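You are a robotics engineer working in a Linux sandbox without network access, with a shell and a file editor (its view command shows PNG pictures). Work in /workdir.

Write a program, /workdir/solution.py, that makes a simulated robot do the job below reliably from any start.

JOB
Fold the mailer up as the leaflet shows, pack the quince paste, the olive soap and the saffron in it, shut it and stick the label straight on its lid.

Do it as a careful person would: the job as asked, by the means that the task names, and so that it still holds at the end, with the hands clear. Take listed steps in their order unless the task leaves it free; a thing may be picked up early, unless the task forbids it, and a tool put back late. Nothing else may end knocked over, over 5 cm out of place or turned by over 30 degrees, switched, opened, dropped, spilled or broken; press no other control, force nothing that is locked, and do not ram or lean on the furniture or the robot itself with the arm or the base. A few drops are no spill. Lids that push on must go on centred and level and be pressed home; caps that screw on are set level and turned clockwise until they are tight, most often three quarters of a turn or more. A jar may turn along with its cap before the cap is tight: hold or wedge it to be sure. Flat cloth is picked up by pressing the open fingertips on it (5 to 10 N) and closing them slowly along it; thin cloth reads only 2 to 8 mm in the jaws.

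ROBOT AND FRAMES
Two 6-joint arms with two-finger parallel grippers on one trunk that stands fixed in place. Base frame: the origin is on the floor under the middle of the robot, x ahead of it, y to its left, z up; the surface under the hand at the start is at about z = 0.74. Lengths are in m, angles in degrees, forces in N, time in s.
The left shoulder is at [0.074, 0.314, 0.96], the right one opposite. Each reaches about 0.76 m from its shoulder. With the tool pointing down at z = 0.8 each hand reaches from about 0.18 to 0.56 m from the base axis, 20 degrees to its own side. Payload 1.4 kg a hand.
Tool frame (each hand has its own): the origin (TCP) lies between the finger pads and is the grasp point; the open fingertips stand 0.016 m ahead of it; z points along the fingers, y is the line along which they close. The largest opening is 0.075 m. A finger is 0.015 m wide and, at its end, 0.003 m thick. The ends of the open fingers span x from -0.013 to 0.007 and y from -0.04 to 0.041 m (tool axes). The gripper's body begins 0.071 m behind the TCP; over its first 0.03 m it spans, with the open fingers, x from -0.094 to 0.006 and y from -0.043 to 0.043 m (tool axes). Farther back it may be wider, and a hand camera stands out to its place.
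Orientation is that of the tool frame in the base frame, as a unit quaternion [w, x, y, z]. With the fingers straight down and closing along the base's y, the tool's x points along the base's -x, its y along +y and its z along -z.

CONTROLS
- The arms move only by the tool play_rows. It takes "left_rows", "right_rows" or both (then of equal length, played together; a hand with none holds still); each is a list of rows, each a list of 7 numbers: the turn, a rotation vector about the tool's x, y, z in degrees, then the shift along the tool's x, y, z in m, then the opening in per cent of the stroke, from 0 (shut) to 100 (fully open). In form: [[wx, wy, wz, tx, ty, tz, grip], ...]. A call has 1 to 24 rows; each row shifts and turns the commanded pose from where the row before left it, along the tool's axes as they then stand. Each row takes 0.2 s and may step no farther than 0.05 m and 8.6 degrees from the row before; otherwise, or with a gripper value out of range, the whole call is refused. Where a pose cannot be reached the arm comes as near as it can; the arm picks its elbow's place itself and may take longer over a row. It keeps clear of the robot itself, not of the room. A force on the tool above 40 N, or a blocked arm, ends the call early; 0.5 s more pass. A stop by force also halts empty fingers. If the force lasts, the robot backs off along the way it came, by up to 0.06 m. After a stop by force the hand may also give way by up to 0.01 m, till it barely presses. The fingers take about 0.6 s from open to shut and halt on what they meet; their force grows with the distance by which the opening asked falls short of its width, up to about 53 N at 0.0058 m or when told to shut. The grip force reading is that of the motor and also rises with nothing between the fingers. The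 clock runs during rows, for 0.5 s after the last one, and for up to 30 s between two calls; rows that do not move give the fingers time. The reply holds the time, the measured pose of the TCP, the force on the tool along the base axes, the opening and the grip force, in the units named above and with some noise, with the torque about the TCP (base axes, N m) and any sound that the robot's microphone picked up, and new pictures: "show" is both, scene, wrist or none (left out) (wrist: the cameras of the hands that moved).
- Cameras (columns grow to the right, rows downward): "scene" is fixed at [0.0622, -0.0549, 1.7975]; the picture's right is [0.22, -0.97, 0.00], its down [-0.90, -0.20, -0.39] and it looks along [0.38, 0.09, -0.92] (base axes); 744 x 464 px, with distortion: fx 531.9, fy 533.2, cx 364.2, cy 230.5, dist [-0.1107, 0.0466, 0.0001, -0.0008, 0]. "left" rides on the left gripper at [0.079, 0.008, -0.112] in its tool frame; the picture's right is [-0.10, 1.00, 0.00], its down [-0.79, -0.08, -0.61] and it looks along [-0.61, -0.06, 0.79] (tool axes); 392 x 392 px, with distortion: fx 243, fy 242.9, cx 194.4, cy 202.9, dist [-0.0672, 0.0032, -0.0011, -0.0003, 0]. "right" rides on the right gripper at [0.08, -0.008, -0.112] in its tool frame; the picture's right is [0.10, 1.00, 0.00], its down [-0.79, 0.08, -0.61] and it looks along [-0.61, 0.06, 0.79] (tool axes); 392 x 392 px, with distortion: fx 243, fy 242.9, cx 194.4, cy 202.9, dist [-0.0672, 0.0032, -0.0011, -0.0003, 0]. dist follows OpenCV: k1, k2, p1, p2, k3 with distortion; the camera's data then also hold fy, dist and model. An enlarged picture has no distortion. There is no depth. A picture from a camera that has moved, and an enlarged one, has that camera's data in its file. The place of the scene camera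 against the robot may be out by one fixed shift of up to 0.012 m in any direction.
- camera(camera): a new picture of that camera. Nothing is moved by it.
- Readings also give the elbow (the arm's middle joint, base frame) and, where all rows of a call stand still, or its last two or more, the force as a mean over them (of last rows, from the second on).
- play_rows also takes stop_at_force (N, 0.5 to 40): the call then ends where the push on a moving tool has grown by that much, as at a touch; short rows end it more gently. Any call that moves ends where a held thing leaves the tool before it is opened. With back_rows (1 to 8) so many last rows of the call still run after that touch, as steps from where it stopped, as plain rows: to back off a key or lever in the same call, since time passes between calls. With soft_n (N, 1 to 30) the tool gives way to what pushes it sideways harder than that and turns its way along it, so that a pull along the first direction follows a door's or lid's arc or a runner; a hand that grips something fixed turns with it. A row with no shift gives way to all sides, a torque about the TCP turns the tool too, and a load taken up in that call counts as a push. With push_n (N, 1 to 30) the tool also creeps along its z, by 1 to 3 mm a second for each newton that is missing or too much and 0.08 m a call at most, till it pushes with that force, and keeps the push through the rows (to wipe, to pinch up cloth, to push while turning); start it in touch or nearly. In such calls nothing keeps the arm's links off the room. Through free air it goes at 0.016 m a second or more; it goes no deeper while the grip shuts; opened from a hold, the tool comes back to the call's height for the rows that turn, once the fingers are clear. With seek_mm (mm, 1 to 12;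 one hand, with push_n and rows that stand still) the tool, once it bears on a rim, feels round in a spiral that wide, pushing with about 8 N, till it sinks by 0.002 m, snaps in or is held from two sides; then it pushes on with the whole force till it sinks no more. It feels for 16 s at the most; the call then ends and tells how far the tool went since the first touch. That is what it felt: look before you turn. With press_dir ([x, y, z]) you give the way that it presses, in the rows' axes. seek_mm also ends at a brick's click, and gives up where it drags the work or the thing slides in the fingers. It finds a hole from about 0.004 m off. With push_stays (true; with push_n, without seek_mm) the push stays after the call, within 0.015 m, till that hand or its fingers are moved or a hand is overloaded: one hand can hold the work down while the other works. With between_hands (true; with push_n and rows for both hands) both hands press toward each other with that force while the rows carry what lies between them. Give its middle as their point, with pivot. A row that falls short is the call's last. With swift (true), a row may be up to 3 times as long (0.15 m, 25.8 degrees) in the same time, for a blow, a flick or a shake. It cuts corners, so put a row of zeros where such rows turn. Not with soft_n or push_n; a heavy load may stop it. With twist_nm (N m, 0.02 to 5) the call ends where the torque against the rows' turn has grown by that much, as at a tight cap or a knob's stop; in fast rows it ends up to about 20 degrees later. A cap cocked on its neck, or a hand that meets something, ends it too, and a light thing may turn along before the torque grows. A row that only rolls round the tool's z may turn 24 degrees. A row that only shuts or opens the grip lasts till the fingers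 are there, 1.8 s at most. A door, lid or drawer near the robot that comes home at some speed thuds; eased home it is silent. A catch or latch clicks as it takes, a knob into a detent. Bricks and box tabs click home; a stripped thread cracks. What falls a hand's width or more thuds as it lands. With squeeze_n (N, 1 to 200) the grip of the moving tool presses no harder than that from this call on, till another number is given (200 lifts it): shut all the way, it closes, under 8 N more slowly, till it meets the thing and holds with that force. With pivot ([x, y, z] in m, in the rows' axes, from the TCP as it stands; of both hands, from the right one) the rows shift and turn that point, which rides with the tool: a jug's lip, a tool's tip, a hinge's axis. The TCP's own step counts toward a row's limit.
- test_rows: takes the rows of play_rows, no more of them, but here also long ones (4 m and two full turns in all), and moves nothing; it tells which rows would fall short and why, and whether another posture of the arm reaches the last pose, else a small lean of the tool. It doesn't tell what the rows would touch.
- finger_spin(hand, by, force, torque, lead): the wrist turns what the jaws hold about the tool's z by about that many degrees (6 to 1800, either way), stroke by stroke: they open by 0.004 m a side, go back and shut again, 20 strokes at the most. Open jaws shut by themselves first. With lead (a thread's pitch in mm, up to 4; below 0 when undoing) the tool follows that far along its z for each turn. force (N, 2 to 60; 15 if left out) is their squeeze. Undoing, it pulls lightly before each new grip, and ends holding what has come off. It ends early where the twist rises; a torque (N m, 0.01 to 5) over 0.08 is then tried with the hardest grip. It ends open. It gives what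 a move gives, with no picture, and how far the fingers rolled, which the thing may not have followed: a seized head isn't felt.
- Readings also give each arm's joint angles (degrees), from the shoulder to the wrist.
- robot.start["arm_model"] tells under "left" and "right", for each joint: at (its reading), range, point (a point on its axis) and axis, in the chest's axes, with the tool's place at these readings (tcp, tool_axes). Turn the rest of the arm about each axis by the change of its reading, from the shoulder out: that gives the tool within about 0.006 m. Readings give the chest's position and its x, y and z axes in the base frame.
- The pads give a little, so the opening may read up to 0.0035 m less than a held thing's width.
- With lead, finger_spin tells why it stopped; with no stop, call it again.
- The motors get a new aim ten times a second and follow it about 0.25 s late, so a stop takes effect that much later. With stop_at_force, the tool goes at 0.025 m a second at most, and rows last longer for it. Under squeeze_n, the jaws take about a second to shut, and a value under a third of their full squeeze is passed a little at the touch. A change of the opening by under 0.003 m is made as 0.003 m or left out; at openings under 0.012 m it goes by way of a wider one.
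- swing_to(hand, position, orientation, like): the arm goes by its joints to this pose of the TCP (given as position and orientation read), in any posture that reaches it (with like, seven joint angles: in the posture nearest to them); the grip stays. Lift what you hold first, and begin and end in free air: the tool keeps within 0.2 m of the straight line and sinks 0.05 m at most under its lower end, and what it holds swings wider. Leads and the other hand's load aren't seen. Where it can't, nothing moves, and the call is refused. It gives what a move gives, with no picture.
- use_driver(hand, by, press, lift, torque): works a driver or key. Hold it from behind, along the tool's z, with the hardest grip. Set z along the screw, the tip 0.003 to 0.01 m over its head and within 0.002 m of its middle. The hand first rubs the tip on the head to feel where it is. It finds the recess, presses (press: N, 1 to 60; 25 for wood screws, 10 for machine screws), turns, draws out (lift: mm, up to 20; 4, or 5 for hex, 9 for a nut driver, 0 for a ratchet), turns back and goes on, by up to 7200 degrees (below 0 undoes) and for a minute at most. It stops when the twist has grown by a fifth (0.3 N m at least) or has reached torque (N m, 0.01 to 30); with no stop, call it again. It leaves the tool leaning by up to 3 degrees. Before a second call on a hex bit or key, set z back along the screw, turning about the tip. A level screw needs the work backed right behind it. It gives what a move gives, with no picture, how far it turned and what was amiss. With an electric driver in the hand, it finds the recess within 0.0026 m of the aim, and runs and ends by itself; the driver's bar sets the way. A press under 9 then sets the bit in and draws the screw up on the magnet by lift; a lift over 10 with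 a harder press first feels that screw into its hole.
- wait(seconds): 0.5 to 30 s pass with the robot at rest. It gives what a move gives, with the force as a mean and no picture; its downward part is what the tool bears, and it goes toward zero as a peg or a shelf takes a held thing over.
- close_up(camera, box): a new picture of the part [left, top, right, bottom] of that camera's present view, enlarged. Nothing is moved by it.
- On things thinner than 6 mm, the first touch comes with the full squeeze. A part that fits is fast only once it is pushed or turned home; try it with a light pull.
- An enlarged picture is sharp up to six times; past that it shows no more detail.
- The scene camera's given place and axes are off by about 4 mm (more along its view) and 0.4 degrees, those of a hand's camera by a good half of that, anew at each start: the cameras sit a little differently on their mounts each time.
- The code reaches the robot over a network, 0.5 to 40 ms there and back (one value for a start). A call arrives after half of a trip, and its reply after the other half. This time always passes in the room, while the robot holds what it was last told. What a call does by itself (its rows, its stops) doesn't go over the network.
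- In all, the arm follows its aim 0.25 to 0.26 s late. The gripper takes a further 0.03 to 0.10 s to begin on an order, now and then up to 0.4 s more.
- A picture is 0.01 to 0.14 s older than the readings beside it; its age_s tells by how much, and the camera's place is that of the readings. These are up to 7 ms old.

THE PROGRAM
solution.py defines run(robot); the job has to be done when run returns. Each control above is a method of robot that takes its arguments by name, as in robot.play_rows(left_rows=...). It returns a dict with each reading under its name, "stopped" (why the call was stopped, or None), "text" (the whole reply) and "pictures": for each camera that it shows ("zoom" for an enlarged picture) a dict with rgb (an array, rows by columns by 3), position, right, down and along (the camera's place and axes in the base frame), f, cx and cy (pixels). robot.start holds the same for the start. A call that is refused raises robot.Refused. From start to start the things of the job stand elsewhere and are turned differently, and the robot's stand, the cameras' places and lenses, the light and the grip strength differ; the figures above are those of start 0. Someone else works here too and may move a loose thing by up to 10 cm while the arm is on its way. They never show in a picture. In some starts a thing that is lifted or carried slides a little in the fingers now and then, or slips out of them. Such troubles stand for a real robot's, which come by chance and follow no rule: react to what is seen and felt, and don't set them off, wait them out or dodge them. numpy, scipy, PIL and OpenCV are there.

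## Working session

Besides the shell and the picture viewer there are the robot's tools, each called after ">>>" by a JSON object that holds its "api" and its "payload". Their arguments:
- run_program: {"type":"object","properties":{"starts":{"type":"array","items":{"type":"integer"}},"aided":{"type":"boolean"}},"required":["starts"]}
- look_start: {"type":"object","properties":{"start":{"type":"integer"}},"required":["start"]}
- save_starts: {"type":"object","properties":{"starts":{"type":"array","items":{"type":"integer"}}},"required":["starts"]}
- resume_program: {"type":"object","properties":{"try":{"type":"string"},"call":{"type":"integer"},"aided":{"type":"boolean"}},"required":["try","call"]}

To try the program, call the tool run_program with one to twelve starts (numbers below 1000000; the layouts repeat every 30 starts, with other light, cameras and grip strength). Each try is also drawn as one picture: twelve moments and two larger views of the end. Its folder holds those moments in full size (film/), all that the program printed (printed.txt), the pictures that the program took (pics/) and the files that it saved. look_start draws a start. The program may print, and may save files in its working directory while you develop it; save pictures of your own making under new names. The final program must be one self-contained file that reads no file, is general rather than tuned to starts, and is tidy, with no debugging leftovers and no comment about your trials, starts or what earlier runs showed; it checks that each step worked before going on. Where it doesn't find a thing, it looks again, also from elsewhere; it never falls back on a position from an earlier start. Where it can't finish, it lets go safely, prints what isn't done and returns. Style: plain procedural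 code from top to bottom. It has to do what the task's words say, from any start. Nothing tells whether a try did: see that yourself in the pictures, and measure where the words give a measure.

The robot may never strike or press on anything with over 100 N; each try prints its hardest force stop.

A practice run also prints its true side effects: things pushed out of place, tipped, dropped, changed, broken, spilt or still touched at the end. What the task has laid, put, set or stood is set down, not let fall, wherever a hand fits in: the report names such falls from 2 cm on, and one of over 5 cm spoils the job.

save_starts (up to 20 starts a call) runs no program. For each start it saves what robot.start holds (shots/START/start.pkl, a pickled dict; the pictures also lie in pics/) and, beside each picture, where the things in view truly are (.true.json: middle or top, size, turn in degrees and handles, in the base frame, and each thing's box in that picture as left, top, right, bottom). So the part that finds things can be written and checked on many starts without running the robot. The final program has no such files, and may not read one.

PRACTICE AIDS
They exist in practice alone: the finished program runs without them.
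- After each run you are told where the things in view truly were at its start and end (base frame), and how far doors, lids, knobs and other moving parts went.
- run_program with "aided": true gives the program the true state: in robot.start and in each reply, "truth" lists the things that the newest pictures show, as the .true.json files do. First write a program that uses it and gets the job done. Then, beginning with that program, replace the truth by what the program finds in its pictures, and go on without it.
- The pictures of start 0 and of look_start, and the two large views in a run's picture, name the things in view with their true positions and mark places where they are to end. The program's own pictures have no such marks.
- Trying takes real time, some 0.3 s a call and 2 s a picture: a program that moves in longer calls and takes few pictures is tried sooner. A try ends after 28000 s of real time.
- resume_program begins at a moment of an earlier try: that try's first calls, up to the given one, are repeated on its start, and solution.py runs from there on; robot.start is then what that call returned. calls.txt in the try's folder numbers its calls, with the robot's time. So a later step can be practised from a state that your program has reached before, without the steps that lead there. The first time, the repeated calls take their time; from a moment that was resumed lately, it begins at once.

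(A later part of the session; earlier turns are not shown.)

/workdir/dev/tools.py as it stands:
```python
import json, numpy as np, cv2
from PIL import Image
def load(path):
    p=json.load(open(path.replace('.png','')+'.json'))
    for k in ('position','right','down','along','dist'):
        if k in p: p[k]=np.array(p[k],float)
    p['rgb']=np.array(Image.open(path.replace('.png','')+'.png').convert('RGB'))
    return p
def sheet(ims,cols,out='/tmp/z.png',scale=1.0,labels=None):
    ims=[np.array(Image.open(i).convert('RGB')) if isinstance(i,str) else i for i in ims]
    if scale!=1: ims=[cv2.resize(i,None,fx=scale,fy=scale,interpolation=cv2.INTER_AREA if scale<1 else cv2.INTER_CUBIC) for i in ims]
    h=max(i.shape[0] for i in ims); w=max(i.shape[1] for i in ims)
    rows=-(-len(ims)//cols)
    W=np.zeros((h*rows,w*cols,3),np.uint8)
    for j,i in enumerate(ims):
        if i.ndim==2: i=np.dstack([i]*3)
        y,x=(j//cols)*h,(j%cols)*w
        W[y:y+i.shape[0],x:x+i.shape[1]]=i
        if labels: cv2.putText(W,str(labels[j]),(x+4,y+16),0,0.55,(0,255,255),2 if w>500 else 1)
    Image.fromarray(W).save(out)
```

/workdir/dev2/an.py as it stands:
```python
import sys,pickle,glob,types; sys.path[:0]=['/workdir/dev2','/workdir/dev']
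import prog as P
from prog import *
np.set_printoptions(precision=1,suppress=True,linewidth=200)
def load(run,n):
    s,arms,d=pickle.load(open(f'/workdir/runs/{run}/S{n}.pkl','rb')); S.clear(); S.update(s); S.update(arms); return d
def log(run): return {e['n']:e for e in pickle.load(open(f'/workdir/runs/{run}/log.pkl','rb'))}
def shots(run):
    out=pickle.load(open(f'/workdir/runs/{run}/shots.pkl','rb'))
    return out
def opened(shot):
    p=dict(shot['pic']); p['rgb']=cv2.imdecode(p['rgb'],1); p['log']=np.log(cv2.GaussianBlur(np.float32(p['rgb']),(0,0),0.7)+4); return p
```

```bash
cd /workdir; tail -12 runs/095_start2/log.txt | cut -c1-300; for s in 19 6 7; do echo == $s; grep -E "see @|FAIL|roll_side|latch_side|click" runs/095_start$s/log.txt | sed -n '4,40p' | cut -c1-200; done
```

```text
  ?? 564 ['<lambda>:1923', 'go:447', 'drive:2106'] left hand would fall short: row 1 (row 1: joint 6 at its end (1 is at the shoulder); short by 0.015 m and 1.0 degrees; no clear posture reaches the last pose from here; it does with the tool turned by
  ?? 565 ['<lambda>:1923', 'go:447', 'drive:2106'] left hand would fall short: row 1 (row 1: joint 6 at its end (1 is at the shoulder); short by 0.015 m and 1.0 degrees; no clear posture reaches the last pose from here; it does with the tool turned by
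  ?? 566 ['<lambda>:1923', 'go:447', 'drive:2106'] left hand would fall short: row 1 (row 1: joint 6 at its end (1 is at the shoulder); short by 0.015 m and 1.0 degrees; no clear posture reaches the last pose from here; it does with the tool turned by
  ?? 567 ['<lambda>:1923', 'go:447', 'drive:2106'] left hand would fall short: row 1 (row 1: joint 6 at its end (1 is at the shoulder); short by 0.015 m and 1.0 degrees; no clear posture reaches the last pose from here; it does with the tool turned by
  ?? 568 ['<lambda>:1923', 'fly:455', 'drive:2106'] left hand would fall short: row 15 (row 15: joint 4 at its end (1 is at the shoulder); short by 0.007 m and 7.0 degrees; another posture of the arm reaches the last pose)
  ?? 569 ['<lambda>:1923', 'fly:455', 'drive:2106'] left hand would fall short: row 15 (row 15: joint 4 at its end (1 is at the shoulder); short by 0.007 m and 7.0 degrees; another posture of the arm reaches the last pose)
  ?? 570 ['<lambda>:1923', 'fly:455', 'drive:2106'] left hand would fall short: row 15 (row 15: joint 4 at its end (1 is at the shoulder); short by 0.007 m and 7.0 degrees; another posture of the arm reaches the last pose)
  ?? 571 ['<lambda>:1923', 'fly:455', 'drive:2106'] left hand would fall short: row 15 (row 15: joint 4 at its end (1 is at the shoulder); short by 0.007 m and 7.0 degrees; another posture of the arm reaches the last pose)
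  ?? 572 ['<lambda>:1923', 'fly:455', 'drive:2106'] left hand would fall short: row 15 (row 15: joint 4 at its end (1 is at the shoulder); short by 0.007 m and 7.0 degrees; another posture of the arm reaches the last pose)
.withdraw() @558-578 577s M(447,138,-95.4) t0 mine[-10.9,-27.0,-2.0] ba88 fr88 LBE-21 LFE-11 li-6 RBE90 RFE90 RI99 RO90 RT80 tu17
TROUBLE gave up []
== end @583 580s real 933s cpu 56s M(447,138,-95.4) t0 mine[-10.9,-27.0,-2.0] ba88 fr88 LBE-21 LFE-11 li-6 RBE90 RFE90 RI99 RO90 RT80 tu17
== 19
.see @493 lrs [-1.2,-0.3,0.0]->[0.5,-3.5,0.9] m0.02 li-21/-12 *fr89/84 LFE-26/-12 RFE-24/-12
..see @514 lrs [-0.6,-4.8,0.1]->[0.9,-1.1,0.3] m0.01 li-19/-12 *fr84/84 tu20/14
.see @525 rs [0.7,-3.1,-0.3]->[1.7,-1.3,-0.5] m0.00 LBE-45/-38 *RBE-30/-38 *RFE-13/-12
.see @543 rs [1.6,-0.6,-0.4]->[2.8,0.3,-0.3] m0.01 *RBE3/4
.see @561 rs [2.7,0.6,-0.3]->[2.5,-0.7,-0.3] m0.00 *RBE3/4
FAIL the right back ear doesn't stay folded ['fold_right_side:1706', 'fold_side:1693', 'fold_ears:1612', 'fold:1407'] @561
.see @587 lrs [1.6,-0.9,0.7]->[1.8,-1.1,0.5] m0.00 *ba84/84 *li-11/-12 *fr83/84 *tu13/14 *LBE-27/-37 *RBE3/4 *LFE-11/-12 *RFE-12/-12
..see @594 lrs [1.8,-1.1,0.5]->[1.4,-1.1,0.5] m0.00 *fr82/84 LBE-29/-37
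.see @605 rs [3.1,-3.4,-0.3]->[1.5,-2.7,-0.1] m0.00 LBE-26/-36 *RBE4/4 *RFE-13/-12
.see @623 rs [1.1,-2.0,-0.0]->[2.4,0.0,-0.5] m0.00 *RBE2/4
.see @641 rs [1.9,0.9,-0.5]->[2.0,0.6,-0.3] m0.00 LBE-29/-36 *RBE4/4
FAIL the right back ear doesn't stay folded ['fold_right_side:1706', 'fold_side:1693', 'fold_ears:1612', 'fold:1407'] @641
.see @667 lrs [2.1,-0.3,-0.3]->[1.5,-1.8,-0.4] m0.00 *ba84/84 *li-11/-12 *fr83/84 *tu14/14 *LBE-23/-36 *RBE5/4 *LFE-10/-12 *RFE-12/-12
..see @674 lrs [1.5,-1.8,-0.4]->[1.3,-1.2,-0.1] m0.00 *fr82/84 LBE-25/-36
.see @685 rs [3.5,-2.5,-0.4]->[1.7,-1.1,-0.1] m0.00 *RBE4/4 *RFE-12/-12
.see @703 rs [1.2,-0.8,-0.0]->[3.0,0.0,-0.1] m0.00 *RBE3/4
.see @721 rs [2.7,0.7,-0.1]->[3.0,0.0,-0.2] m0.00 LBE-26/-35 *RBE5/4
FAIL the right back ear doesn't stay folded ['fold_right_side:1706', 'fold_side:1693', 'fold_ears:1612', 'fold:1407'] @721
== 6
.see @265 lrs [-1.8,6.0,1.0]->[-0.9,0.0,0.6] m0.00 *ba98/94 *li-22/-14 *tu19/15 *LBE-41/-42 *RBE-45/-42
.see @293 lrs [-1.7,-1.1,-0.4]->[0.1,-0.7,-0.2] m0.01 *fr84/84 LFE-19/-12 RFE-19/-12
..see @314 lrs [-3.7,-4.2,0.2]->[-0.1,-1.9,0.0] m0.00 *fr85/84
.see @325 rs [0.1,-1.1,-0.1]->[0.7,-4.0,-0.2] m0.01 *RBE-37/-42 *RFE-9/-12
.see @343 rs [0.6,-3.3,-0.2]->[1.0,-0.5,-0.5] m0.00 LBE-33/-41 *RBE5/4
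.see @361 rs [1.0,-1.2,0.5]->[0.7,-0.6,0.6] m0.00 LBE-30/-41 *RBE5/6
FAIL the right back ear doesn't stay folded ['fold_right_side:1706', 'fold_side:1693', 'fold_ears:1612', 'fold:1407'] @361
.see @387 lrs [0.9,-1.6,-0.4]->[0.3,-2.0,-0.6] m0.00 *ba85/85 *li-13/-14 *fr84/85 *tu16/15 *LBE-34/-41 *RBE6/6 *LFE-14/-12 *RFE-10/-12
..see @394 lrs [0.3,-2.0,-0.6]->[-0.3,-2.0,-0.6] m0.01 *fr83/85 LBE-33/-41
.see @405 rs [1.3,-1.3,0.2]->[0.9,-3.8,0.2] m0.01 LBE-32/-39 *RBE5/6 *RFE-12/-12
.see @423 rs [0.6,-3.6,0.2]->[1.5,-1.1,0.2] m0.00 LBE-25/-39 *RBE5/6
.see @441 rs [0.4,-1.3,0.3]->[0.5,-1.2,0.2] m0.00 LBE-24/-39 *RBE6/6
FAIL the right back ear doesn't stay folded ['fold_right_side:1706', 'fold_side:1693', 'fold_ears:1612', 'fold:1407'] @441
.see @467 lrs [-0.5,-1.3,0.2]->[0.3,-1.9,-0.3] m0.00 *ba85/85 *li-12/-14 *fr83/85 *tu15/15 *LBE-36/-39 *RBE6/6 *LFE-7/-12 *RFE-9/-12
..see @474 lrs [0.3,-1.9,-0.3]->[0.4,-1.3,0.1] m0.00 *fr83/85
.see @485 rs [-0.5,-1.6,0.1]->[-0.1,-2.3,-0.3] m0.00 LBE-27/-38 *RBE7/6 *RFE-10/-12
.see @503 rs [0.8,-1.4,-0.2]->[1.7,-1.1,-0.2] m0.00 LBE-26/-38 *RBE85/89
.see @521 rs [1.4,-0.9,0.2]->[0.8,-1.0,0.3] m0.00 LBE-26/-38 *RFE78/86
.roll_side(right) @527-555 632s M(419,155,-97.2) t0 mine[3.0,-2.0,-0.5] ba91 fr88 LBE-38 LFE-12 li-14 RBE90 RFE90 RI47 RO90 RT99 tu15
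.latch_side(right) @555-594 658s M(419,155,-97.2) t0 mine[3.0,-2.0,-0.5] ba91 fr88 LBE-38 LFE-12 li-15 RBE90 RFE90 RI107 RO90 RT70 tu15
.see @597 rs [1.8,-1.3,-0.1]->[-0.1,-1.5,-0.3] m0.01 LBE-26/-38 *RO88/90 *RT69/70 *RI116/107
..see @610 lrs [0.1,-2.4,-0.3]->[-0.5,-1.6,-0.2] m0.01 LBE-22/-38 RT80/70 RI99/107
.see @621 ls [-1.0,2.8,-0.2]->[-1.5,-1.1,-0.5] m0.01 *LBE-33/-38 *LFE-11/-12 RT80/70 RI99/107
.see @639 ls [-2.2,-1.8,0.1]->[-1.1,-0.6,-0.1] m0.00 *LBE94/87 RT80/70 RI99/106
.see @657 ls [-1.0,-0.2,-0.1]->[-1.1,0.7,0.3] m0.00 LBE95/87 *LFE88/83 RT80/71
.roll_side(left) @663-691 768s M(416,107,-86.2) t0 mine[-3.0,-1.5,0.6] ba90 fr90 LBE90 LFE90 LI46 LO90 LT99 li-13 RBE89 RFE89 RI74 RO85 RT60 tu15
.latch_side(left) @691-734 796s M(417,105,-86.2) t0 mine[-5.1,-2.4,0.6] ba90 fr90 LBE90 LFE90 LI106 LO90 LT70 li-15 RBE89 RFE89 RI74 RO85 RT60 tu15
.see @737 ls [-5.4,1.2,0.8]->[-2.0,-0.9,0.3] m0.01 RT80/60 RI99/74 *LO92/90 *LT79/70 *LI95/106
..see @755 lrslrs [47.2,-37.4,-12.7]->[-0.1,-1.5,0.2] m0.01 LFE90/83 RO90/52 RT80/54 RI99/62 LO90/52 LT80/54 LI99/61
FAIL the front wall is not between the fingers ['pack_cartons:1721', 'hand_over:1567', 'pinch:1532'] @761
.see @783 lrs [-0.1,-1.5,0.2]->[-1.1,-4.6,0.3] m0.01 *li-21/-15 *tu23/15 LFE90/83 RO90/52 RT80/54 RI99/62 LO90/52 LT80/54 LI99/61
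..see @790 lrs [-1.1,-4.6,0.3]->[0.1,-2.0,0.4] m0.01 LFE90/83 RO90/52 RT80/54 RI99/62 LO90/52 LT80/54 LI99/61
FAIL the front wall is not between the fingers ['pack_cartons:1721', 'hand_over:1567', 'pinch:1532'] @796
.see @818 lrs [0.1,-2.0,0.4]->[-0.1,-5.2,0.4] m0.01 *li-21/-15 *tu21/15 LFE90/83 RO90/52 RT80/54 RI99/62 LO90/52 LT80/54 LI99/61
..see @825 lrs [-0.1,-5.2,0.4]->[-1.0,-4.6,0.2] m0.01 li-21/-15 tu22/15 LFE90/83 RO90/52 RT80/54 RI99/62 LO90/52 LT80/54 LI99/61
FAIL the front wall is not between the fingers ['pack_cartons:1721', 'hand_over:1567', 'pinch:1532'] @831
== 7
.see @313 lrs [-3.0,12.5,3.7]->[0.0,1.3,0.3] m0.01 *ba94/86 *li-14/-0 *tu26/14 *LBE-3/-14 *RBE-14/-14
.see @342 lrs [-1.0,0.2,0.3]->[0.6,-2.6,0.9] m0.01 li-13/-0 *fr90/89 tu21/14 LBE-4/-14 RBE-20/-14
..see @365 lrs [4.9,-6.4,-0.3]->[0.5,-2.0,0.2] m0.01 li-11/-0 *fr85/86 tu22/14
.see @376 rs [0.8,-2.8,0.6]->[1.4,-1.7,1.1] m0.01 li-8/-0 *RBE-15/-14 *RFE-34/-33
.see @394 rs [1.5,-0.2,1.0]->[1.3,-0.9,1.1] m0.01 *RBE13/15
.see @410 rs [1.2,-1.3,1.2]->[1.6,0.1,1.0] m0.01 *RBE18/18
FAIL the right back ear doesn't stay folded ['fold_right_side:1706', 'fold_side:1693', 'fold_ears:1612', 'fold:1407'] @410
.see @436 lrs [1.7,-1.0,-0.0]->[1.2,-2.0,0.3] m0.01 *ba80/78 *li-4/-0 *fr87/89 *tu16/14 *LBE-13/-14 *RBE15/18 *LFE-30/-33 *RFE-32/-33
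..see @443 lrs [1.2,-2.0,0.3]->[0.6,-2.6,0.4] m0.01 *fr89/89
.see @454 rs [0.5,-1.1,0.3]->[0.0,-1.4,0.8] m0.00 *RBE19/18 *RFE-34/-33
.see @470 rs [0.1,-1.9,0.8]->[2.1,-0.7,0.8] m0.01 *RBE31/32
.see @486 rs [2.3,-1.6,0.8]->[1.3,-1.1,0.8] m0.01 *RBE32/33
FAIL the right back ear doesn't stay folded ['fold_right_side:1706', 'fold_side:1693', 'fold_ears:1612', 'fold:1407'] @486
.see @512 lrs [1.5,-2.1,0.8]->[1.1,-2.1,0.7] m0.01 *ba71/72 *li2/-0 *fr86/87 *tu12/15 *LBE-15/-14 *RBE32/33 *LFE-32/-33 *RFE-33/-33
..see @519 lrs [1.1,-2.1,0.7]->[1.1,-2.1,0.6] m0.01 *fr87/87
.see @530 rs [1.7,-2.0,0.1]->[1.5,-1.8,0.7] m0.01 *RBE36/33 *RFE-33/-33
.see @546 rs [1.5,-1.8,0.7]->[2.0,-0.7,0.5] m0.01 *RBE85/84
.see @564 rs [1.9,-0.4,0.5]->[1.9,-0.8,0.5] m0.01 *RFE84/86
.roll_side(right) @570-598 703s M(421,157,-98.5) t0 mine[3.7,-1.0,0.7] ba82 fr88 LBE-12 LFE-33 RBE90 RFE90 RI75 RO90 RT76 tu15
.latch_side(right) @598-639 730s M(422,157,-98.5) t0 mine[3.8,-2.0,0.7] ba82 fr88 LBE-12 LFE-33 RBE90 RFE90 RI104 RO90 RT76 tu15
.see @642 rs [3.3,-0.1,0.8]->[1.9,-0.0,0.5] m0.02 ba90/82 li-14/-0 tu22/15 *RO98/90 *RT103/76 *RI83/104
..see @655 lrs [-9.8,-25.4,2.5]->[-0.7,-1.8,0.6] m0.02 ba90/82 li-16/-0 tu23/15
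.see @666 ls [-1.6,2.1,0.5]->[-1.7,-2.2,-0.1] m0.02 ba90/82 li-16/-0 tu24/15 *LBE-16/-12 *LFE-34/-33
.see @684 ls [-2.5,-2.4,0.8]->[-1.9,-2.5,0.6] m0.02 ba90/82 li-18/-2 tu24/15 *LBE55/58
.see @700 ls [-1.0,-2.0,0.4]->[-1.4,-2.2,0.5] m0.02 ba90/82 li-17/-2 tu23/15 *LBE60/62
FAIL the left back ear doesn't stay folded ['fold_left_side:1710', 'fold_side:1693', 'fold_ears:1612', 'fold:1407'] @700
.see @722 lrs [0.4,-7.3,0.5]->[-0.6,-1.9,0.5] m0.02 ba90/82 *li-16/-0 *tu23/15 *LBE61/62 *LFE-36/-33
..see @729 lrs [-0.6,-1.9,0.5]->[-0.9,-1.9,0.6] m0.02 ba90/82 li-16/-0 tu24/15
.see @740 ls [0.6,2.0,0.5]->[-0.6,-2.4,0.1] m0.02 ba90/82 li-16/-0 tu24/15 *LBE59/62 *LFE-34/-33
.see @756 ls [-2.2,-3.1,1.0]->[-2.3,-2.5,0.4] m0.02 ba90/82 li-18/-2 tu24/15 *LBE60/62
.see @772 ls [-2.1,-2.7,0.4]->[-2.0,-1.8,0.4] m0.02 ba90/82 li-17/-2 tu24/15 *LBE68/62
.see @790 ls [-2.4,-1.9,0.5]->[-1.4,-2.0,0.7] m0.02 ba90/82 li-17/-2 tu23/15 *LFE13/13
.see @806 ls [-1.4,-2.0,0.7]->[-2.3,-1.7,0.5] m0.02 ba90/82 li-17/-2 tu24/15 *LFE18/18
FAIL the left front ear doesn't stay folded ['fold_left_side:1710', 'fold_side:1693', 'fold_ears:1612', 'fold:1407'] @806
.see @828 lrs [1.0,-10.9,-0.5]->[-0.8,-2.4,0.2] m0.02 ba90/82 *li-17/-0 *tu25/15 *LBE60/63 *LFE13/18
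..see @835 lrs [-0.8,-2.4,0.2]->[-0.9,-2.2,0.4] m0.02 ba90/82 li-17/-0 tu25/15
.see @846 ls [-1.9,1.2,1.2]->[-0.7,-2.1,0.9] m0.02 ba90/82 li-16/-0 tu24/15 *LBE61/63 *LFE18/18
```

```bash
cd /workdir; sed -n 1,204p src/1_geometry.py; awk '$1>=525 && $1<=543' runs/095_start19/calls_log.txt | cut -c1-260
```

```text
"""Folds a card mailer, packs three cartons into it, shuts it and sticks a label on its lid.

Poses are 4x4 matrices in the base frame. A hand's pose is that of its fingers' ends, with the tool's axes.
The mailer's frame lies in the middle of its floor: X to its right, Y towards its lid, Z up.
"""
import itertools
import re

import cv2
import numpy as np
from scipy.optimize import least_squares
from scipy.spatial.transform import Rotation

TABLE = 0.74
CARD = 0.003
STROKE = 0.075
HANDS = ("left", "right")
OTHER = {"left": "right", "right": "left"}
SIGN = {"left": -1, "right": 1}
X, Y, UP = np.eye(3)
S = {}


class Trouble(Exception):
    """A step did not go as it should."""


class Slip(Trouble):
    """What a hand carried has left it."""


def require(condition, complaint):
    if not condition:
        raise Trouble(complaint)


# ---------------------------------------------------------------- geometry

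def unit(v):
    return np.asarray(v, float) / (np.linalg.norm(v) + 1e-12)


def rot(axis, degrees):
    return cv2.Rodrigues(unit(axis) * np.radians(degrees))[0]


def rotvec(R):
    return np.degrees(Rotation.from_matrix(R).as_rotvec())


def cos_sin(degrees):
    return np.cos(np.radians(degrees)), np.sin(np.radians(degrees))


def frame(R, p):
    T = np.eye(4)
    T[:3, :3], T[:3, 3] = R, p
    return T


def shift(p):
    return frame(np.eye(3), p)


def hinge(point, axis, degrees):
    R = rot(axis, degrees)
    return frame(R, point - R @ point)


def apply(T, points):
    return np.asarray(points, float) @ T[:3, :3].T + T[:3, 3]


def level(x, y, yaw, z=TABLE + CARD / 2):
    return frame(rot(UP, yaw), [x, y, z])


def yaw_of(T):
    return np.degrees(np.arctan2(T[1, 0], T[0, 0]))


def apart(a, b):
    """Distance and angle between two poses."""
    return np.linalg.norm(b[:3, 3] - a[:3, 3]), np.linalg.norm(rotvec(a[:3, :3].T @ b[:3, :3]))


def between(a, b, n):
    turn = rotvec(a[:3, :3].T @ b[:3, :3])
    return [frame(a[:3, :3] @ rot(turn, t * np.linalg.norm(turn)), a[:3, 3] + t * (b[:3, 3] - a[:3, 3]))
            for t in np.arange(1, n + 1) / n]


def raised(T, height):
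    return shift(height * UP) @ T


def backed(T, distance):
    return T @ shift([0, 0, -distance])


def tool_axes(pointing, camera):
    """Tool axes with the fingers along `pointing` and the camera's side towards `camera`."""
    z = unit(pointing)
    x = unit(camera - z * (z @ camera))
    return np.column_stack([x, np.cross(z, x), z])


def corners(size):
    """Corners of a block that stands on the origin."""
    return np.array(list(itertools.product((-0.5, 0.5), (-0.5, 0.5), (0, 1)))) * size


def distance_to(T, size, points):
    """How near the points come to a block that stands at T."""
    local = apply(np.linalg.inv(T), points) - size[2] / 2 * UP
    return np.linalg.norm(np.maximum(np.abs(local) - np.divide(size, 2), 0), axis=-1).min()


def rim(T, size):
    """Points round the foot of a block that stands at T."""
    return apply(T, border(corners(size)[[0, 4, 6, 2], :2], 0.01)[0])


# ---------------------------------------------------------------- the things

SIZES = {"olive soap": (0.06, 0.04, 0.018), "quince paste": (0.075, 0.048, 0.018), "saffron": (0.052, 0.036, 0.017),
         "label": (0.056, 0.084, 0.0002), "feeder": (0.12, 0.118, 0.076)}
CARTONS = ("olive soap", "quince paste", "saffron")


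def mailer_panels():
    """For each panel its parent, a point on its crease, the crease's axis and its outline in the flat blank."""
    def mirrored(half):
        return half + [(-x, y) for x, y in half[::-1]]
    panels = {
        "base": (None, None, None, mirrored([(.0932, -.054), (.0932, .054)])),
        "front": ("base", -.054 * Y, -X,
                  mirrored([(.004, -.1085), (.009, -.1122), (.0107, -.1183), (.09, -.1183), (.09, -.054)])),
        "back": ("base", .054 * Y, X, mirrored([(.09, .054), (.09, .119)])),
        "lid": ("back", .119 * Y, X, mirrored([(.0824, .119), (.0824, .2237)])),
        "tuck": ("lid", .2237 * Y, X,
                 mirrored([(.0772, .2237), (.0772, .2605), (.074, .2716), (.0658, .2795), (.0547, .2826)]))}
    ear = [(.09, .0575), (.135, .0575), (.139, .0614), (.139, .1013), (.1144, .1155), (.09, .117)]
    wing = [(.0824, .1215), (.0946, .1234), (.107, .13), (.119, .141), (.129, .153), (.1377, .1657), (.1377, .1973),
            (.0824, .2167)]
    outer = [(.0932, -.054), (.0985, -.0555), (.158, -.0555), (.158, .0555), (.0985, .0555), (.0932, .054)]
    top = [(.158, -.0515), (.1652, -.0512), (.1652, .0512), (.158, .0515)]
    inner = [(.1652, -.0512), (.227, -.048), (.227, .048), (.1652, .0512)]
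    for side, s in SIGN.items():
        for name, parent, x, outline in (
                ("front ear", "front", .0897, [(x, -y) for x, y in ear[::-1]]), ("back ear", "back", .0897, ear),
                ("wing", "lid", .082, wing), ("outer", "base", .0932, outer), ("top", f"{side} outer", .1582, top),
                ("inner", f"{side} top", .1652, inner)):
            panels[f"{side} {name}"] = (parent, s * x * X, -s * Y, [(s * x, y) for x, y in outline[::s]])
    return panels


PANELS = mailer_panels()


def panel_frames(angles):
    """Where the flat blank's frame lies for each panel, in the mailer's frame, with the creases at these angles."""
    frames = {"base": np.eye(4)}
    for name, (parent, point, axis, _) in PANELS.items():
        if parent:
            frames[name] = frames[parent] @ hinge(point, axis, angles.get(name, 0.0))
    return frames


def border(outline, step):
    """Points along an outline, with their outward normals."""
    outline = np.c_[outline, np.zeros(len(outline))]
    points, normals = [], []
    for a, b in zip(outline, np.roll(outline, -1, 0)):
        n = max(1, round(np.linalg.norm(b - a) / step))
        points += [a + t * (b - a) for t in (np.arange(n) + 0.5) / n]
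        normals += [np.cross(unit(b - a), UP)] * n
    return np.array(points), np.array(normals)


def within(name, point):
    return cv2.pointPolygonTest(np.float32(PANELS[name][3]), (float(point[0]), float(point[1])), False) >= 0


def cut_edge():
    """Points on the upper side of the flat blank's cut edge, with their outward normals."""
    points, normals = map(np.vstack, zip(*(border(panel[3], 0.005) for panel in PANELS.values())))
    free = [not any(within(name, p + d * n) for name in PANELS for d in (0.001, 0.005)) for p, n in zip(points, normals)]
    return points[free] + CARD / 2 * UP, normals[free]


OUTLINE, OUTWARD = cut_edge()


def blank_mask(yaw, half, cell):
    """The flat blank on a square grid whose columns run along x and rows along y."""
    n = round(half / cell)
    mask = np.zeros((2 * n + 1, 2 * n + 1), np.uint8)
    for panel in PANELS.values():
        outline = np.array(panel[3]) @ rot(UP, yaw)[:2, :2].T / cell + n
        cv2.fillPoly(mask, [np.int32(np.round(outline * 16))], 1, shift=4)
    return mask


527 556s push_ear:1598 |r p[149,97,81] e[-1,-1,3] F[3,-6,2] g0 |M(418,150,-97.9) t0 mine[1.7,-1.3,-0.5] ba88 fr89 LBE-38 LFE-12 li-12 RBE-38 RFE-12 tu14
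529 557s push_ear:1599 |r p[102,96,22] e[-1,-2,3] F[2,-3,3] g0 |M(418,150,-97.9) t0 mine[1.7,-1.3,-0.5] ba88 fr89 LBE-38 LFE-12 li-12 RBE-38 RFE-12 tu14
531 562s push_ear:1600 |r p[66,18,33] e[-13,4,16] F[2,-1,0] g0 |M(418,150,-97.9) t0 mine[1.7,-1.3,-0.5] ba88 fr89 LBE-38 LFE-12 li-12 RBE4 RFE-12 tu14
533 564s push_ear:1600 |r p[50,42,33] e[-5,13,15] F[4,-2,2] g0 |M(418,150,-97.9) t0 mine[1.7,-1.3,-0.5] ba85 fr89 LBE-38 LFE-12 li-12 RBE4 RFE-12 tu14
534 567s pause:459 |M(418,150,-97.9) t0 mine[1.7,-1.3,-0.5] ba85 fr89 LBE-38 LFE-12 li-12 RBE4 RFE-12 tu14
536 569s push_ear:1602 |r p[114,18,21] e[0,-1,3] F[-3,2,-4] g0 |M(418,150,-97.9) t0 mine[1.7,-1.3,-0.5] ba85 fr89 LBE-38 LFE-12 li-12 RBE4 RFE-12 tu14
538 570s push_ear:1604 |r p[140,-17,62] e[-1,-2,4] F[-2,3,-3] g0 |M(418,150,-97.9) t0 mine[1.7,-1.3,-0.5] ba85 fr89 LBE-38 LFE-12 li-12 RBE4 RFE-12 tu14
540 573s push_ear:1605 |r p[248,-35,173] e[0,-1,3] F[0,0,-2] g0 |M(418,150,-97.9) t0 mine[1.7,-1.3,-0.5] ba85 fr89 LBE-37 LFE-12 li-12 RBE4 RFE-12 tu14
541 574s pause:459 |M(418,150,-97.9) t0 mine[1.6,-0.6,-0.4] ba85 fr89 LBE-37 LFE-12 li-12 RBE4 RFE-12 tu14
```

```bash
cd /workdir; cat /tmp/s /tmp/c /tmp/v.py /tmp/o.py
```

```text
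#!/bin/bash
# summary of a run's starts: /tmp/s [prefix] [tail lines]
cd /workdir; p=${1:-$(ls runs | tail -1 | cut -c1-3)}
for d in runs/${p}_*; do echo "## $d"; tail -${2:-3} $d/log.txt | cut -c1-${3:-230}; done
#!/bin/bash
# calls of the last run (or $2) matching $1
cd /workdir; d=${2:-$(ls runs | tail -1)}
grep -E "$1" runs/$d/calls_log.txt | sed -E 's/ tu[0-9]+//; s/ [a-z_]+:([0-9]+) / :\1 /' | sed -E "${3:-s/zzz//}" | cut -c1-260
"""sheet of a run's shots: /tmp/v.py run cols [indices] [width]"""
import sys; sys.path[:0]=['/workdir/dev2','/workdir/dev']
from an import *
from tools import sheet
sh=shots(sys.argv[1]); idx=eval(sys.argv[3]) if sys.argv[3:] and sys.argv[3] else range(len(sh)); w=int(sys.argv[4]) if sys.argv[4:] else 392
ims=[cv2.imdecode(sh[i]['pic']['rgb'],1) for i in idx]
sheet([cv2.resize(im,None,fx=w/im.shape[1],fy=w/im.shape[1],interpolation=cv2.INTER_AREA) for im in ims],int(sys.argv[2]),labels=[f"{i} n{sh[i]['n']} {sh[i]['pic']['camera']}" for i in idx])
import sys; sys.path[:0]=['/workdir/dev2','/workdir/dev']
from ts import *
from tools import sheet
run=sys.argv[1]; sh=shots(run); cards(run); ims=[]
for i in eval(sys.argv[2]):
    s=sh[i]; g=next(g for g in groups(sh) if i in g); Mt,at_=truth(sh[g[-1]]); S['M']=Mt
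    p=with_evidence(opened(s)); at_={**s['angles'],**at_}
    print(i,s['truth']['mailer']['tilt'],{short(k):round(v) for k,v in at_.items() if abs(v)>1},round(agreement(p,frames_at(Mt,at_))))
    ims.append(overlay(p,Mt,at_))
sheet(ims,int(sys.argv[3]) if sys.argv[3:] else 2)
```

```bash
cd /workdir; grep -E "heard" runs/09[45]_*/calls_log.txt runs/086_*/calls_log.txt | cut -c1-150; awk '$1>=553 && $1<=594' runs/095_start6/calls_log.txt | sed -E 's/ LBE.* li-?[0-9]+//; s/ mine\S+//; s/ tu[0-9]+//; s/RBE90 RFE90//' | cut -c1-200
```

```text
runs/095_start2/calls_log.txt:  !! 488 latch_side:1680 stopped in row 2 (right hand): the held thing left the tool; the commanded pose is now the meas
runs/086_start10/calls_log.txt:  !! 330 latch_side:1459  heard: click, click 
runs/086_start10/calls_log.txt:  !! 437 latch_side:1459  heard: click, click 
runs/086_start15/calls_log.txt:  !! 474 latch_side:1459  heard: click, click 
runs/086_start15/calls_log.txt:  !! 590 latch_side:1459  heard: click, click 
runs/086_start3/calls_log.txt:  !! 371 latch_side:1459  heard: click, click 
553 628s roll_side:1664 |l p[-55,-55,34] e[1,0,-2] F[-4,2,14] g2 |r p[83,-4,57] e[1,-1,-5] F[5,-3,5] g75 |M(419,154,-97.2) t0 ba91 fr88  RI13 RO90 RT55
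555 632s roll_side:1665 |r p[74,-2,29] e[-5,6,3] F[4,-1,3] g34 |M(419,155,-97.2) t0 ba91 fr88  RI47 RO90 RT99
557 633s latch_side:1675 |l p[-57,-55,34] e[-1,0,-2] F[1,0,15] g2 |r p[72,-4,17] e[-4,4,3] F[5,-2,3] g37 |M(419,155,-97.2) t0 ba91 fr88  RI52 RO90 RT99
558 637s pause:459 |M(419,155,-97.2) t0 ba91 fr88  RI52 RO90 RT99
560 638s latch_side:1680 |r p[77,-4,18] e[-3,4,3] F[-2,0,-1] g28 |M(419,155,-97.2) t0 ba91 fr88  RI60 RO90 RT99
562 639s latch_side:1680 |r p[78,-3,18] e[-3,5,3] F[-4,2,-1] g26 |M(419,155,-97.2) t0 ba91 fr88  RI63 RO90 RT98
564 640s latch_side:1680 |r p[79,-3,18] e[-4,5,3] F[-2,2,0] g26 |M(419,155,-97.2) t0 ba91 fr88 RBE90 RFE89 RI63 RO89 RT98
566 642s latch_side:1680 |r p[79,-3,19] e[-5,5,4] F[-3,1,0] g23 |M(419,155,-97.2) t0 ba91 fr88  RI77 RO90 RT87
568 642s latch_side:1680 |r p[81,-2,20] e[-5,6,5] F[-3,1,-2] g20 |M(419,155,-97.2) t0 ba91 fr88  RI89 RO90 RT79
570 644s latch_side:1680 |r p[83,-3,19] e[-5,5,4] F[-3,2,0] g16 |M(419,155,-97.2) t0 ba91 fr88  RI99 RO90 RT73
572 645s latch_side:1680 |r p[85,-3,19] e[-4,5,4] F[-3,2,0] g13 |M(419,155,-97.2) t0 ba91 fr88  RI105 RO90 RT70
574 647s latch_side:1680 |r p[84,-13,6] e[-4,-5,-9] F[-3,1,5] g12 |M(419,155,-97.2) t0 ba91 fr88  RI108 RO90 RT70
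576 648s latch_side:1680 |r p[86,-14,4] e[0,-6,-11] F[2,0,3] g16 |M(419,155,-97.2) t0 ba91 fr88  RI108 RO90 RT70
578 649s latch_side:1680 |r p[87,-15,5] e[2,-7,-10] F[5,-1,3] g20 |M(419,155,-97.2) t0 ba91 fr88  RI108 RO90 RT70
580 650s latch_side:1680 |r p[88,-15,5] e[5,-7,-10] F[1,1,3] g23 |M(419,155,-97.2) t0 ba91 fr88  RI108 RO90 RT70
582 650s latch_side:1680 |r p[89,-15,5] e[8,-7,-10] F[4,-1,4] g26 |M(419,155,-97.2) t0 ba91 fr88  RI108 RO90 RT70
584 651s latch_side:1680 |r p[79,-10,11] e[-4,-2,-4] F[-1,3,-1] g23 |M(419,155,-97.2) t0 ba91 fr88  RI108 RO90 RT70
586 652s latch_side:1680 |r p[83,-11,8] e[-2,-3,-7] F[-3,4,-1] g20 |M(419,155,-97.2) t0 ba91 fr88  RI108 RO90 RT70
588 653s latch_side:1680 |r p[85,-11,7] e[-1,-3,-8] F[-4,3,-2] g16 |M(419,155,-97.2) t0 ba91 fr88  RI107 RO90 RT70
590 654s latch_side:1680 |r p[86,-11,7] e[-2,-3,-8] F[-5,2,-1] g14 |M(419,155,-97.2) t0 ba91 fr88  RI108 RO90 RT70
592 656s latch_side:1683 |r p[89,-9,91] e[0,-1,-1] F[-4,2,-2] g26 |M(419,155,-97.2) t0 ba91 fr88  RI107 RO90 RT70
594 658s latch_side:1684 |r p[247,-39,170] e[0,-1,0] F[-1,3,0] g26 |M(419,155,-97.2) t0 ba91 fr88  RI107 RO90 RT70
```

```bash
cd /workdir; f() { echo "## $1"; awk -v a=$2 -v b=$3 '($1>=a && $1<=b)|| ($2>=a && $2<=b && $1=="!!")' runs/$1/calls_log.txt | grep -v pause | sed -E "s/\|$4 p[^|]*//; s/M\([^)]*\) t0//; s/ mine\S+//; s/ tu[0-9]+//; s/ [LR][BF]E-?[0-9]+//g; s/ li-?[0-9]+//; s/ [0-9]+s [a-z_]+:[0-9]+//" | cut -c1-150; }; f 086_start10 318 330 l; f 086_start10 425 437 r; f 086_start15 462 474 l; f 086_start15 578 590 r; f 086_start3 359 371 l; grep -h "latch_side(" runs/086_*/log.txt runs/095_*/log.txt | cut -c1-200 | sed -E 's/ mine\S+//; s/M\([^)]*\) t0//'
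```

```text
## 086_start10
318 |r p[74,-7,22] e[-5,1,6] F[4,-2,3] g33 | ba91 fr91 RI58 RO89 RT98
320 |r p[85,-4,23] e[-4,4,6] F[-6,2,-1] g8 | ba91 fr91 RI112 RO90 RT68
322 |r p[86,-8,35] e[-4,0,1] F[-2,0,-2] g14 | ba91 fr91 RI106 RO90 RT70
324 |r p[86,-8,33] e[-4,0,15] F[0,-1,13] g9 | ba91 fr91 RI102 RO90 RT78
326 |r p[85,-8,34] e[-4,0,17] F[-1,0,3] g9 | ba91 fr91 RI102 RO90 RT78
328 |r p[88,-7,35] e[-2,1,1] F[0,0,-2] g14 | ba91 fr91 RI101 RO90 RT78
330 |r p[85,-7,35] e[-4,1,17] F[-1,-1,13] g9 | ba90 fr91 RI99 RO90 RT81
  !! 330 latch_side:1459  heard: click, click 
## 086_start10
425 |l p[-78,-5,17] e[1,3,1] F[-2,-2,2] g32 | ba91 fr90 LI57 LO90 LT99 RI98 RO90 RT81
427 |l p[-90,-4,18] e[0,4,1] F[2,3,-3] g9 | ba91 fr90 LI111 LO90 LT69 RI98 RO90 RT81
429 |l p[-89,-9,33] e[0,-1,-1] F[-1,0,-3] g12 |M(412,102,-88.2) t1 ba91 fr91 LI106 LO90 LT70 RI98 RO90 RT81
431 |l p[-90,-6,21] e[0,2,3] F[-1,0,8] g10 | ba91 fr90 LI109 LO90 LT69 RI98 RO90 RT81
433 |l p[-90,-6,20] e[-1,2,3] F[0,-1,0] g8 | ba91 fr90 LI110 LO90 LT70 RI98 RO90 RT81
435 |l p[-90,-7,36] e[-1,1,2] F[0,0,-3] g14 | ba91 fr90 LI109 LO90 LT69 RI98 RO90 RT81
437 |l p[-90,-7,34] e[-1,1,16] F[-1,-6,24] g9 | ba91 fr90 LI100 LO90 LT80 RI98 RO90 RT81
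  !! 437 latch_side:1459  heard: click, click 
## 086_start15
462 |r p[86,-9,113] e[-3,-1,5] F[3,-1,1] g0 | ba92 fr91 RI6 RO89 RT7
464 |r p[74,-6,67] e[-3,-3,2] F[3,-2,4] g75 | ba92 fr91 RI13 RO90 RT48
466 |r p[76,-7,28] e[-2,1,2] F[3,-1,2] g35 | ba91 fr91 RI47 RO90 RT99
468 |r p[77,-6,22] e[-2,2,6] F[4,0,2] g32 | ba91 fr91 RI55 RO90 RT99
470 |r p[89,-4,23] e[-1,4,6] F[-5,2,-1] g8 | ba90 fr91 RI112 RO90 RT68
472 |r p[90,-6,34] e[0,2,0] F[0,0,-2] g14 | ba90 fr91 RI107 RO90 RT70
474 |r p[88,-7,29] e[-2,1,11] F[0,0,8] g10 | ba90 fr91 RI100 RO90 RT80
  !! 474 latch_side:1459  heard: click, click 
## 086_start15
578 |l p[-87,-10,108] e[3,-2,1] F[-3,3,1] g0 | ba91 fr90 LI6 LO88 LT8 RI99 RO90 RT80
580 |l p[-72,-11,61] e[5,-8,-4] F[-2,1,4] g75 | ba91 fr90 LI13 LO90 LT56 RI99 RO90 RT80
582 |l p[-77,-15,22] e[2,-7,-4] F[0,0,2] g35 | ba91 fr90 LI51 LO90 LT99 RI99 RO90 RT80
584 |l p[-79,-12,12] e[0,-4,-4] F[-1,-4,2] g31 | ba91 fr90 LI60 LO90 LT99 RI99 RO90 RT80
586 |l p[-90,-11,14] e[-1,-3,-3] F[2,2,-2] g8 | ba91 fr90 LI108 LO90 LT72 RI99 RO90 RT80
588 |l p[-90,-7,33] e[0,1,-1] F[0,0,-1] g14 | ba91 fr90 LI101 LO90 LT78 RI99 RO90 RT80
590 |l p[-89,-7,31] e[0,1,13] F[-1,-7,21] g9 | ba91 fr90 LI100 LO90 LT80 RI99 RO90 RT80
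  !! 590 latch_side:1459  heard: click, click 
## 086_start3
359 |r p[77,-1,22] e[-2,7,6] F[4,-1,2] g32 | ba89 fr91 RI55 RO90 RT99
361 |r p[88,0,23] e[-2,8,6] F[-5,3,0] g9 | ba89 fr91 RI112 RO90 RT68
363 |r p[88,-5,31] e[-1,3,-3] F[0,0,-2] g14 | ba89 fr91 RI107 RO90 RT70
365 |r p[88,-4,25] e[-1,4,7] F[1,-2,8] g10 | ba88 fr91 RI109 RO90 RT69
367 |r p[89,-5,25] e[-1,3,8] F[1,-1,0] g8 | ba87 fr91 RI109 RO90 RT71
369 |r p[91,-5,32] e[1,3,-2] F[-1,0,-2] g14 | ba87 fr91 RI103 RO90 RT76
371 |r p[89,-6,18] e[0,2,0] F[0,0,6] g10 | ba88 fr91 RI99 RO90 RT81
  !! 371 latch_side:1459  heard: click, click 
.latch_side(right) @316-336 375s  ba90 fr91 LBE-37 LFE-34 li-14 RBE90 RFE90 RI98 RO90 RT81 tu14
.latch_side(left) @423-443 482s  ba91 fr90 LBE90 LFE90 LI99 LO90 LT81 li-14 RBE90 RFE90 RI98 RO90 RT81 tu14
.latch_side(right) @466-480 478s  ba90 fr91 LBE-38 LFE-14 li-14 RBE90 RFE90 RI99 RO90 RT80 tu14
.latch_side(left) @582-596 595s  ba89 fr90 LBE90 LFE90 LI99 LO90 LT80 li-12 RBE90 RFE90 RI99 RO90 RT80 tu14
.latch_side(right) @476-508 TROUBLE the right side's tabs don't click  ba90 fr91 LBE-37 LFE-13 li-13 RBE89 RFE88 RI68 RO52 RT41 tu15
.latch_side(right) @441-473 TROUBLE the right side's tabs don't click  ba91 fr91 LBE-36 LFE-12 li-12 RBE90 RFE88 RI67 RO52 RT42 tu14
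.latch_side(right) @357-377 413s  ba88 fr91 LBE-36 LFE-37 li-13 RBE90 RFE90 RI98 RO90 RT81 tu15
.latch_side(left) @463-495 TROUBLE the left side's tabs don't click  ba90 fr91 LBE88 LFE87 LI65 LO52 LT51 li-13 RBE90 RFE90 RI98 RO90 RT81 tu15
.latch_side(right) @378-410 TROUBLE the right side's tabs don't click  ba90 fr91 LBE-38 LFE-12 li-14 RBE89 RFE89 RI69 RO52 RT40 tu20
.latch_side(right) @550-591 591s  ba89 fr88 LBE-36 LFE-13 li-14 RBE90 RFE90 RI109 RO90 RT70 tu15
.latch_side(right) @475-494 540s  ba88 fr88 LBE-22 LFE-11 li-7 RBE90 RFE90 RI99 RO90 RT80 tu17
.latch_side(right) @426-467 498s  ba89 fr88 LBE-39 LFE-35 li-15 RBE90 RFE90 RI109 RO90 RT70 tu15
.latch_side(right) @555-594 658s  ba91 fr88 LBE-38 LFE-12 li-15 RBE90 RFE90 RI107 RO90 RT70 tu15
.latch_side(left) @691-734 796s  ba90 fr90 LBE90 LFE90 LI106 LO90 LT70 li-15 RBE89 RFE89 RI74 RO85 RT60 tu15
.latch_side(right) @598-639 730s  ba82 fr88 LBE-12 LFE-33 RBE90 RFE90 RI104 RO90 RT76 tu15
```

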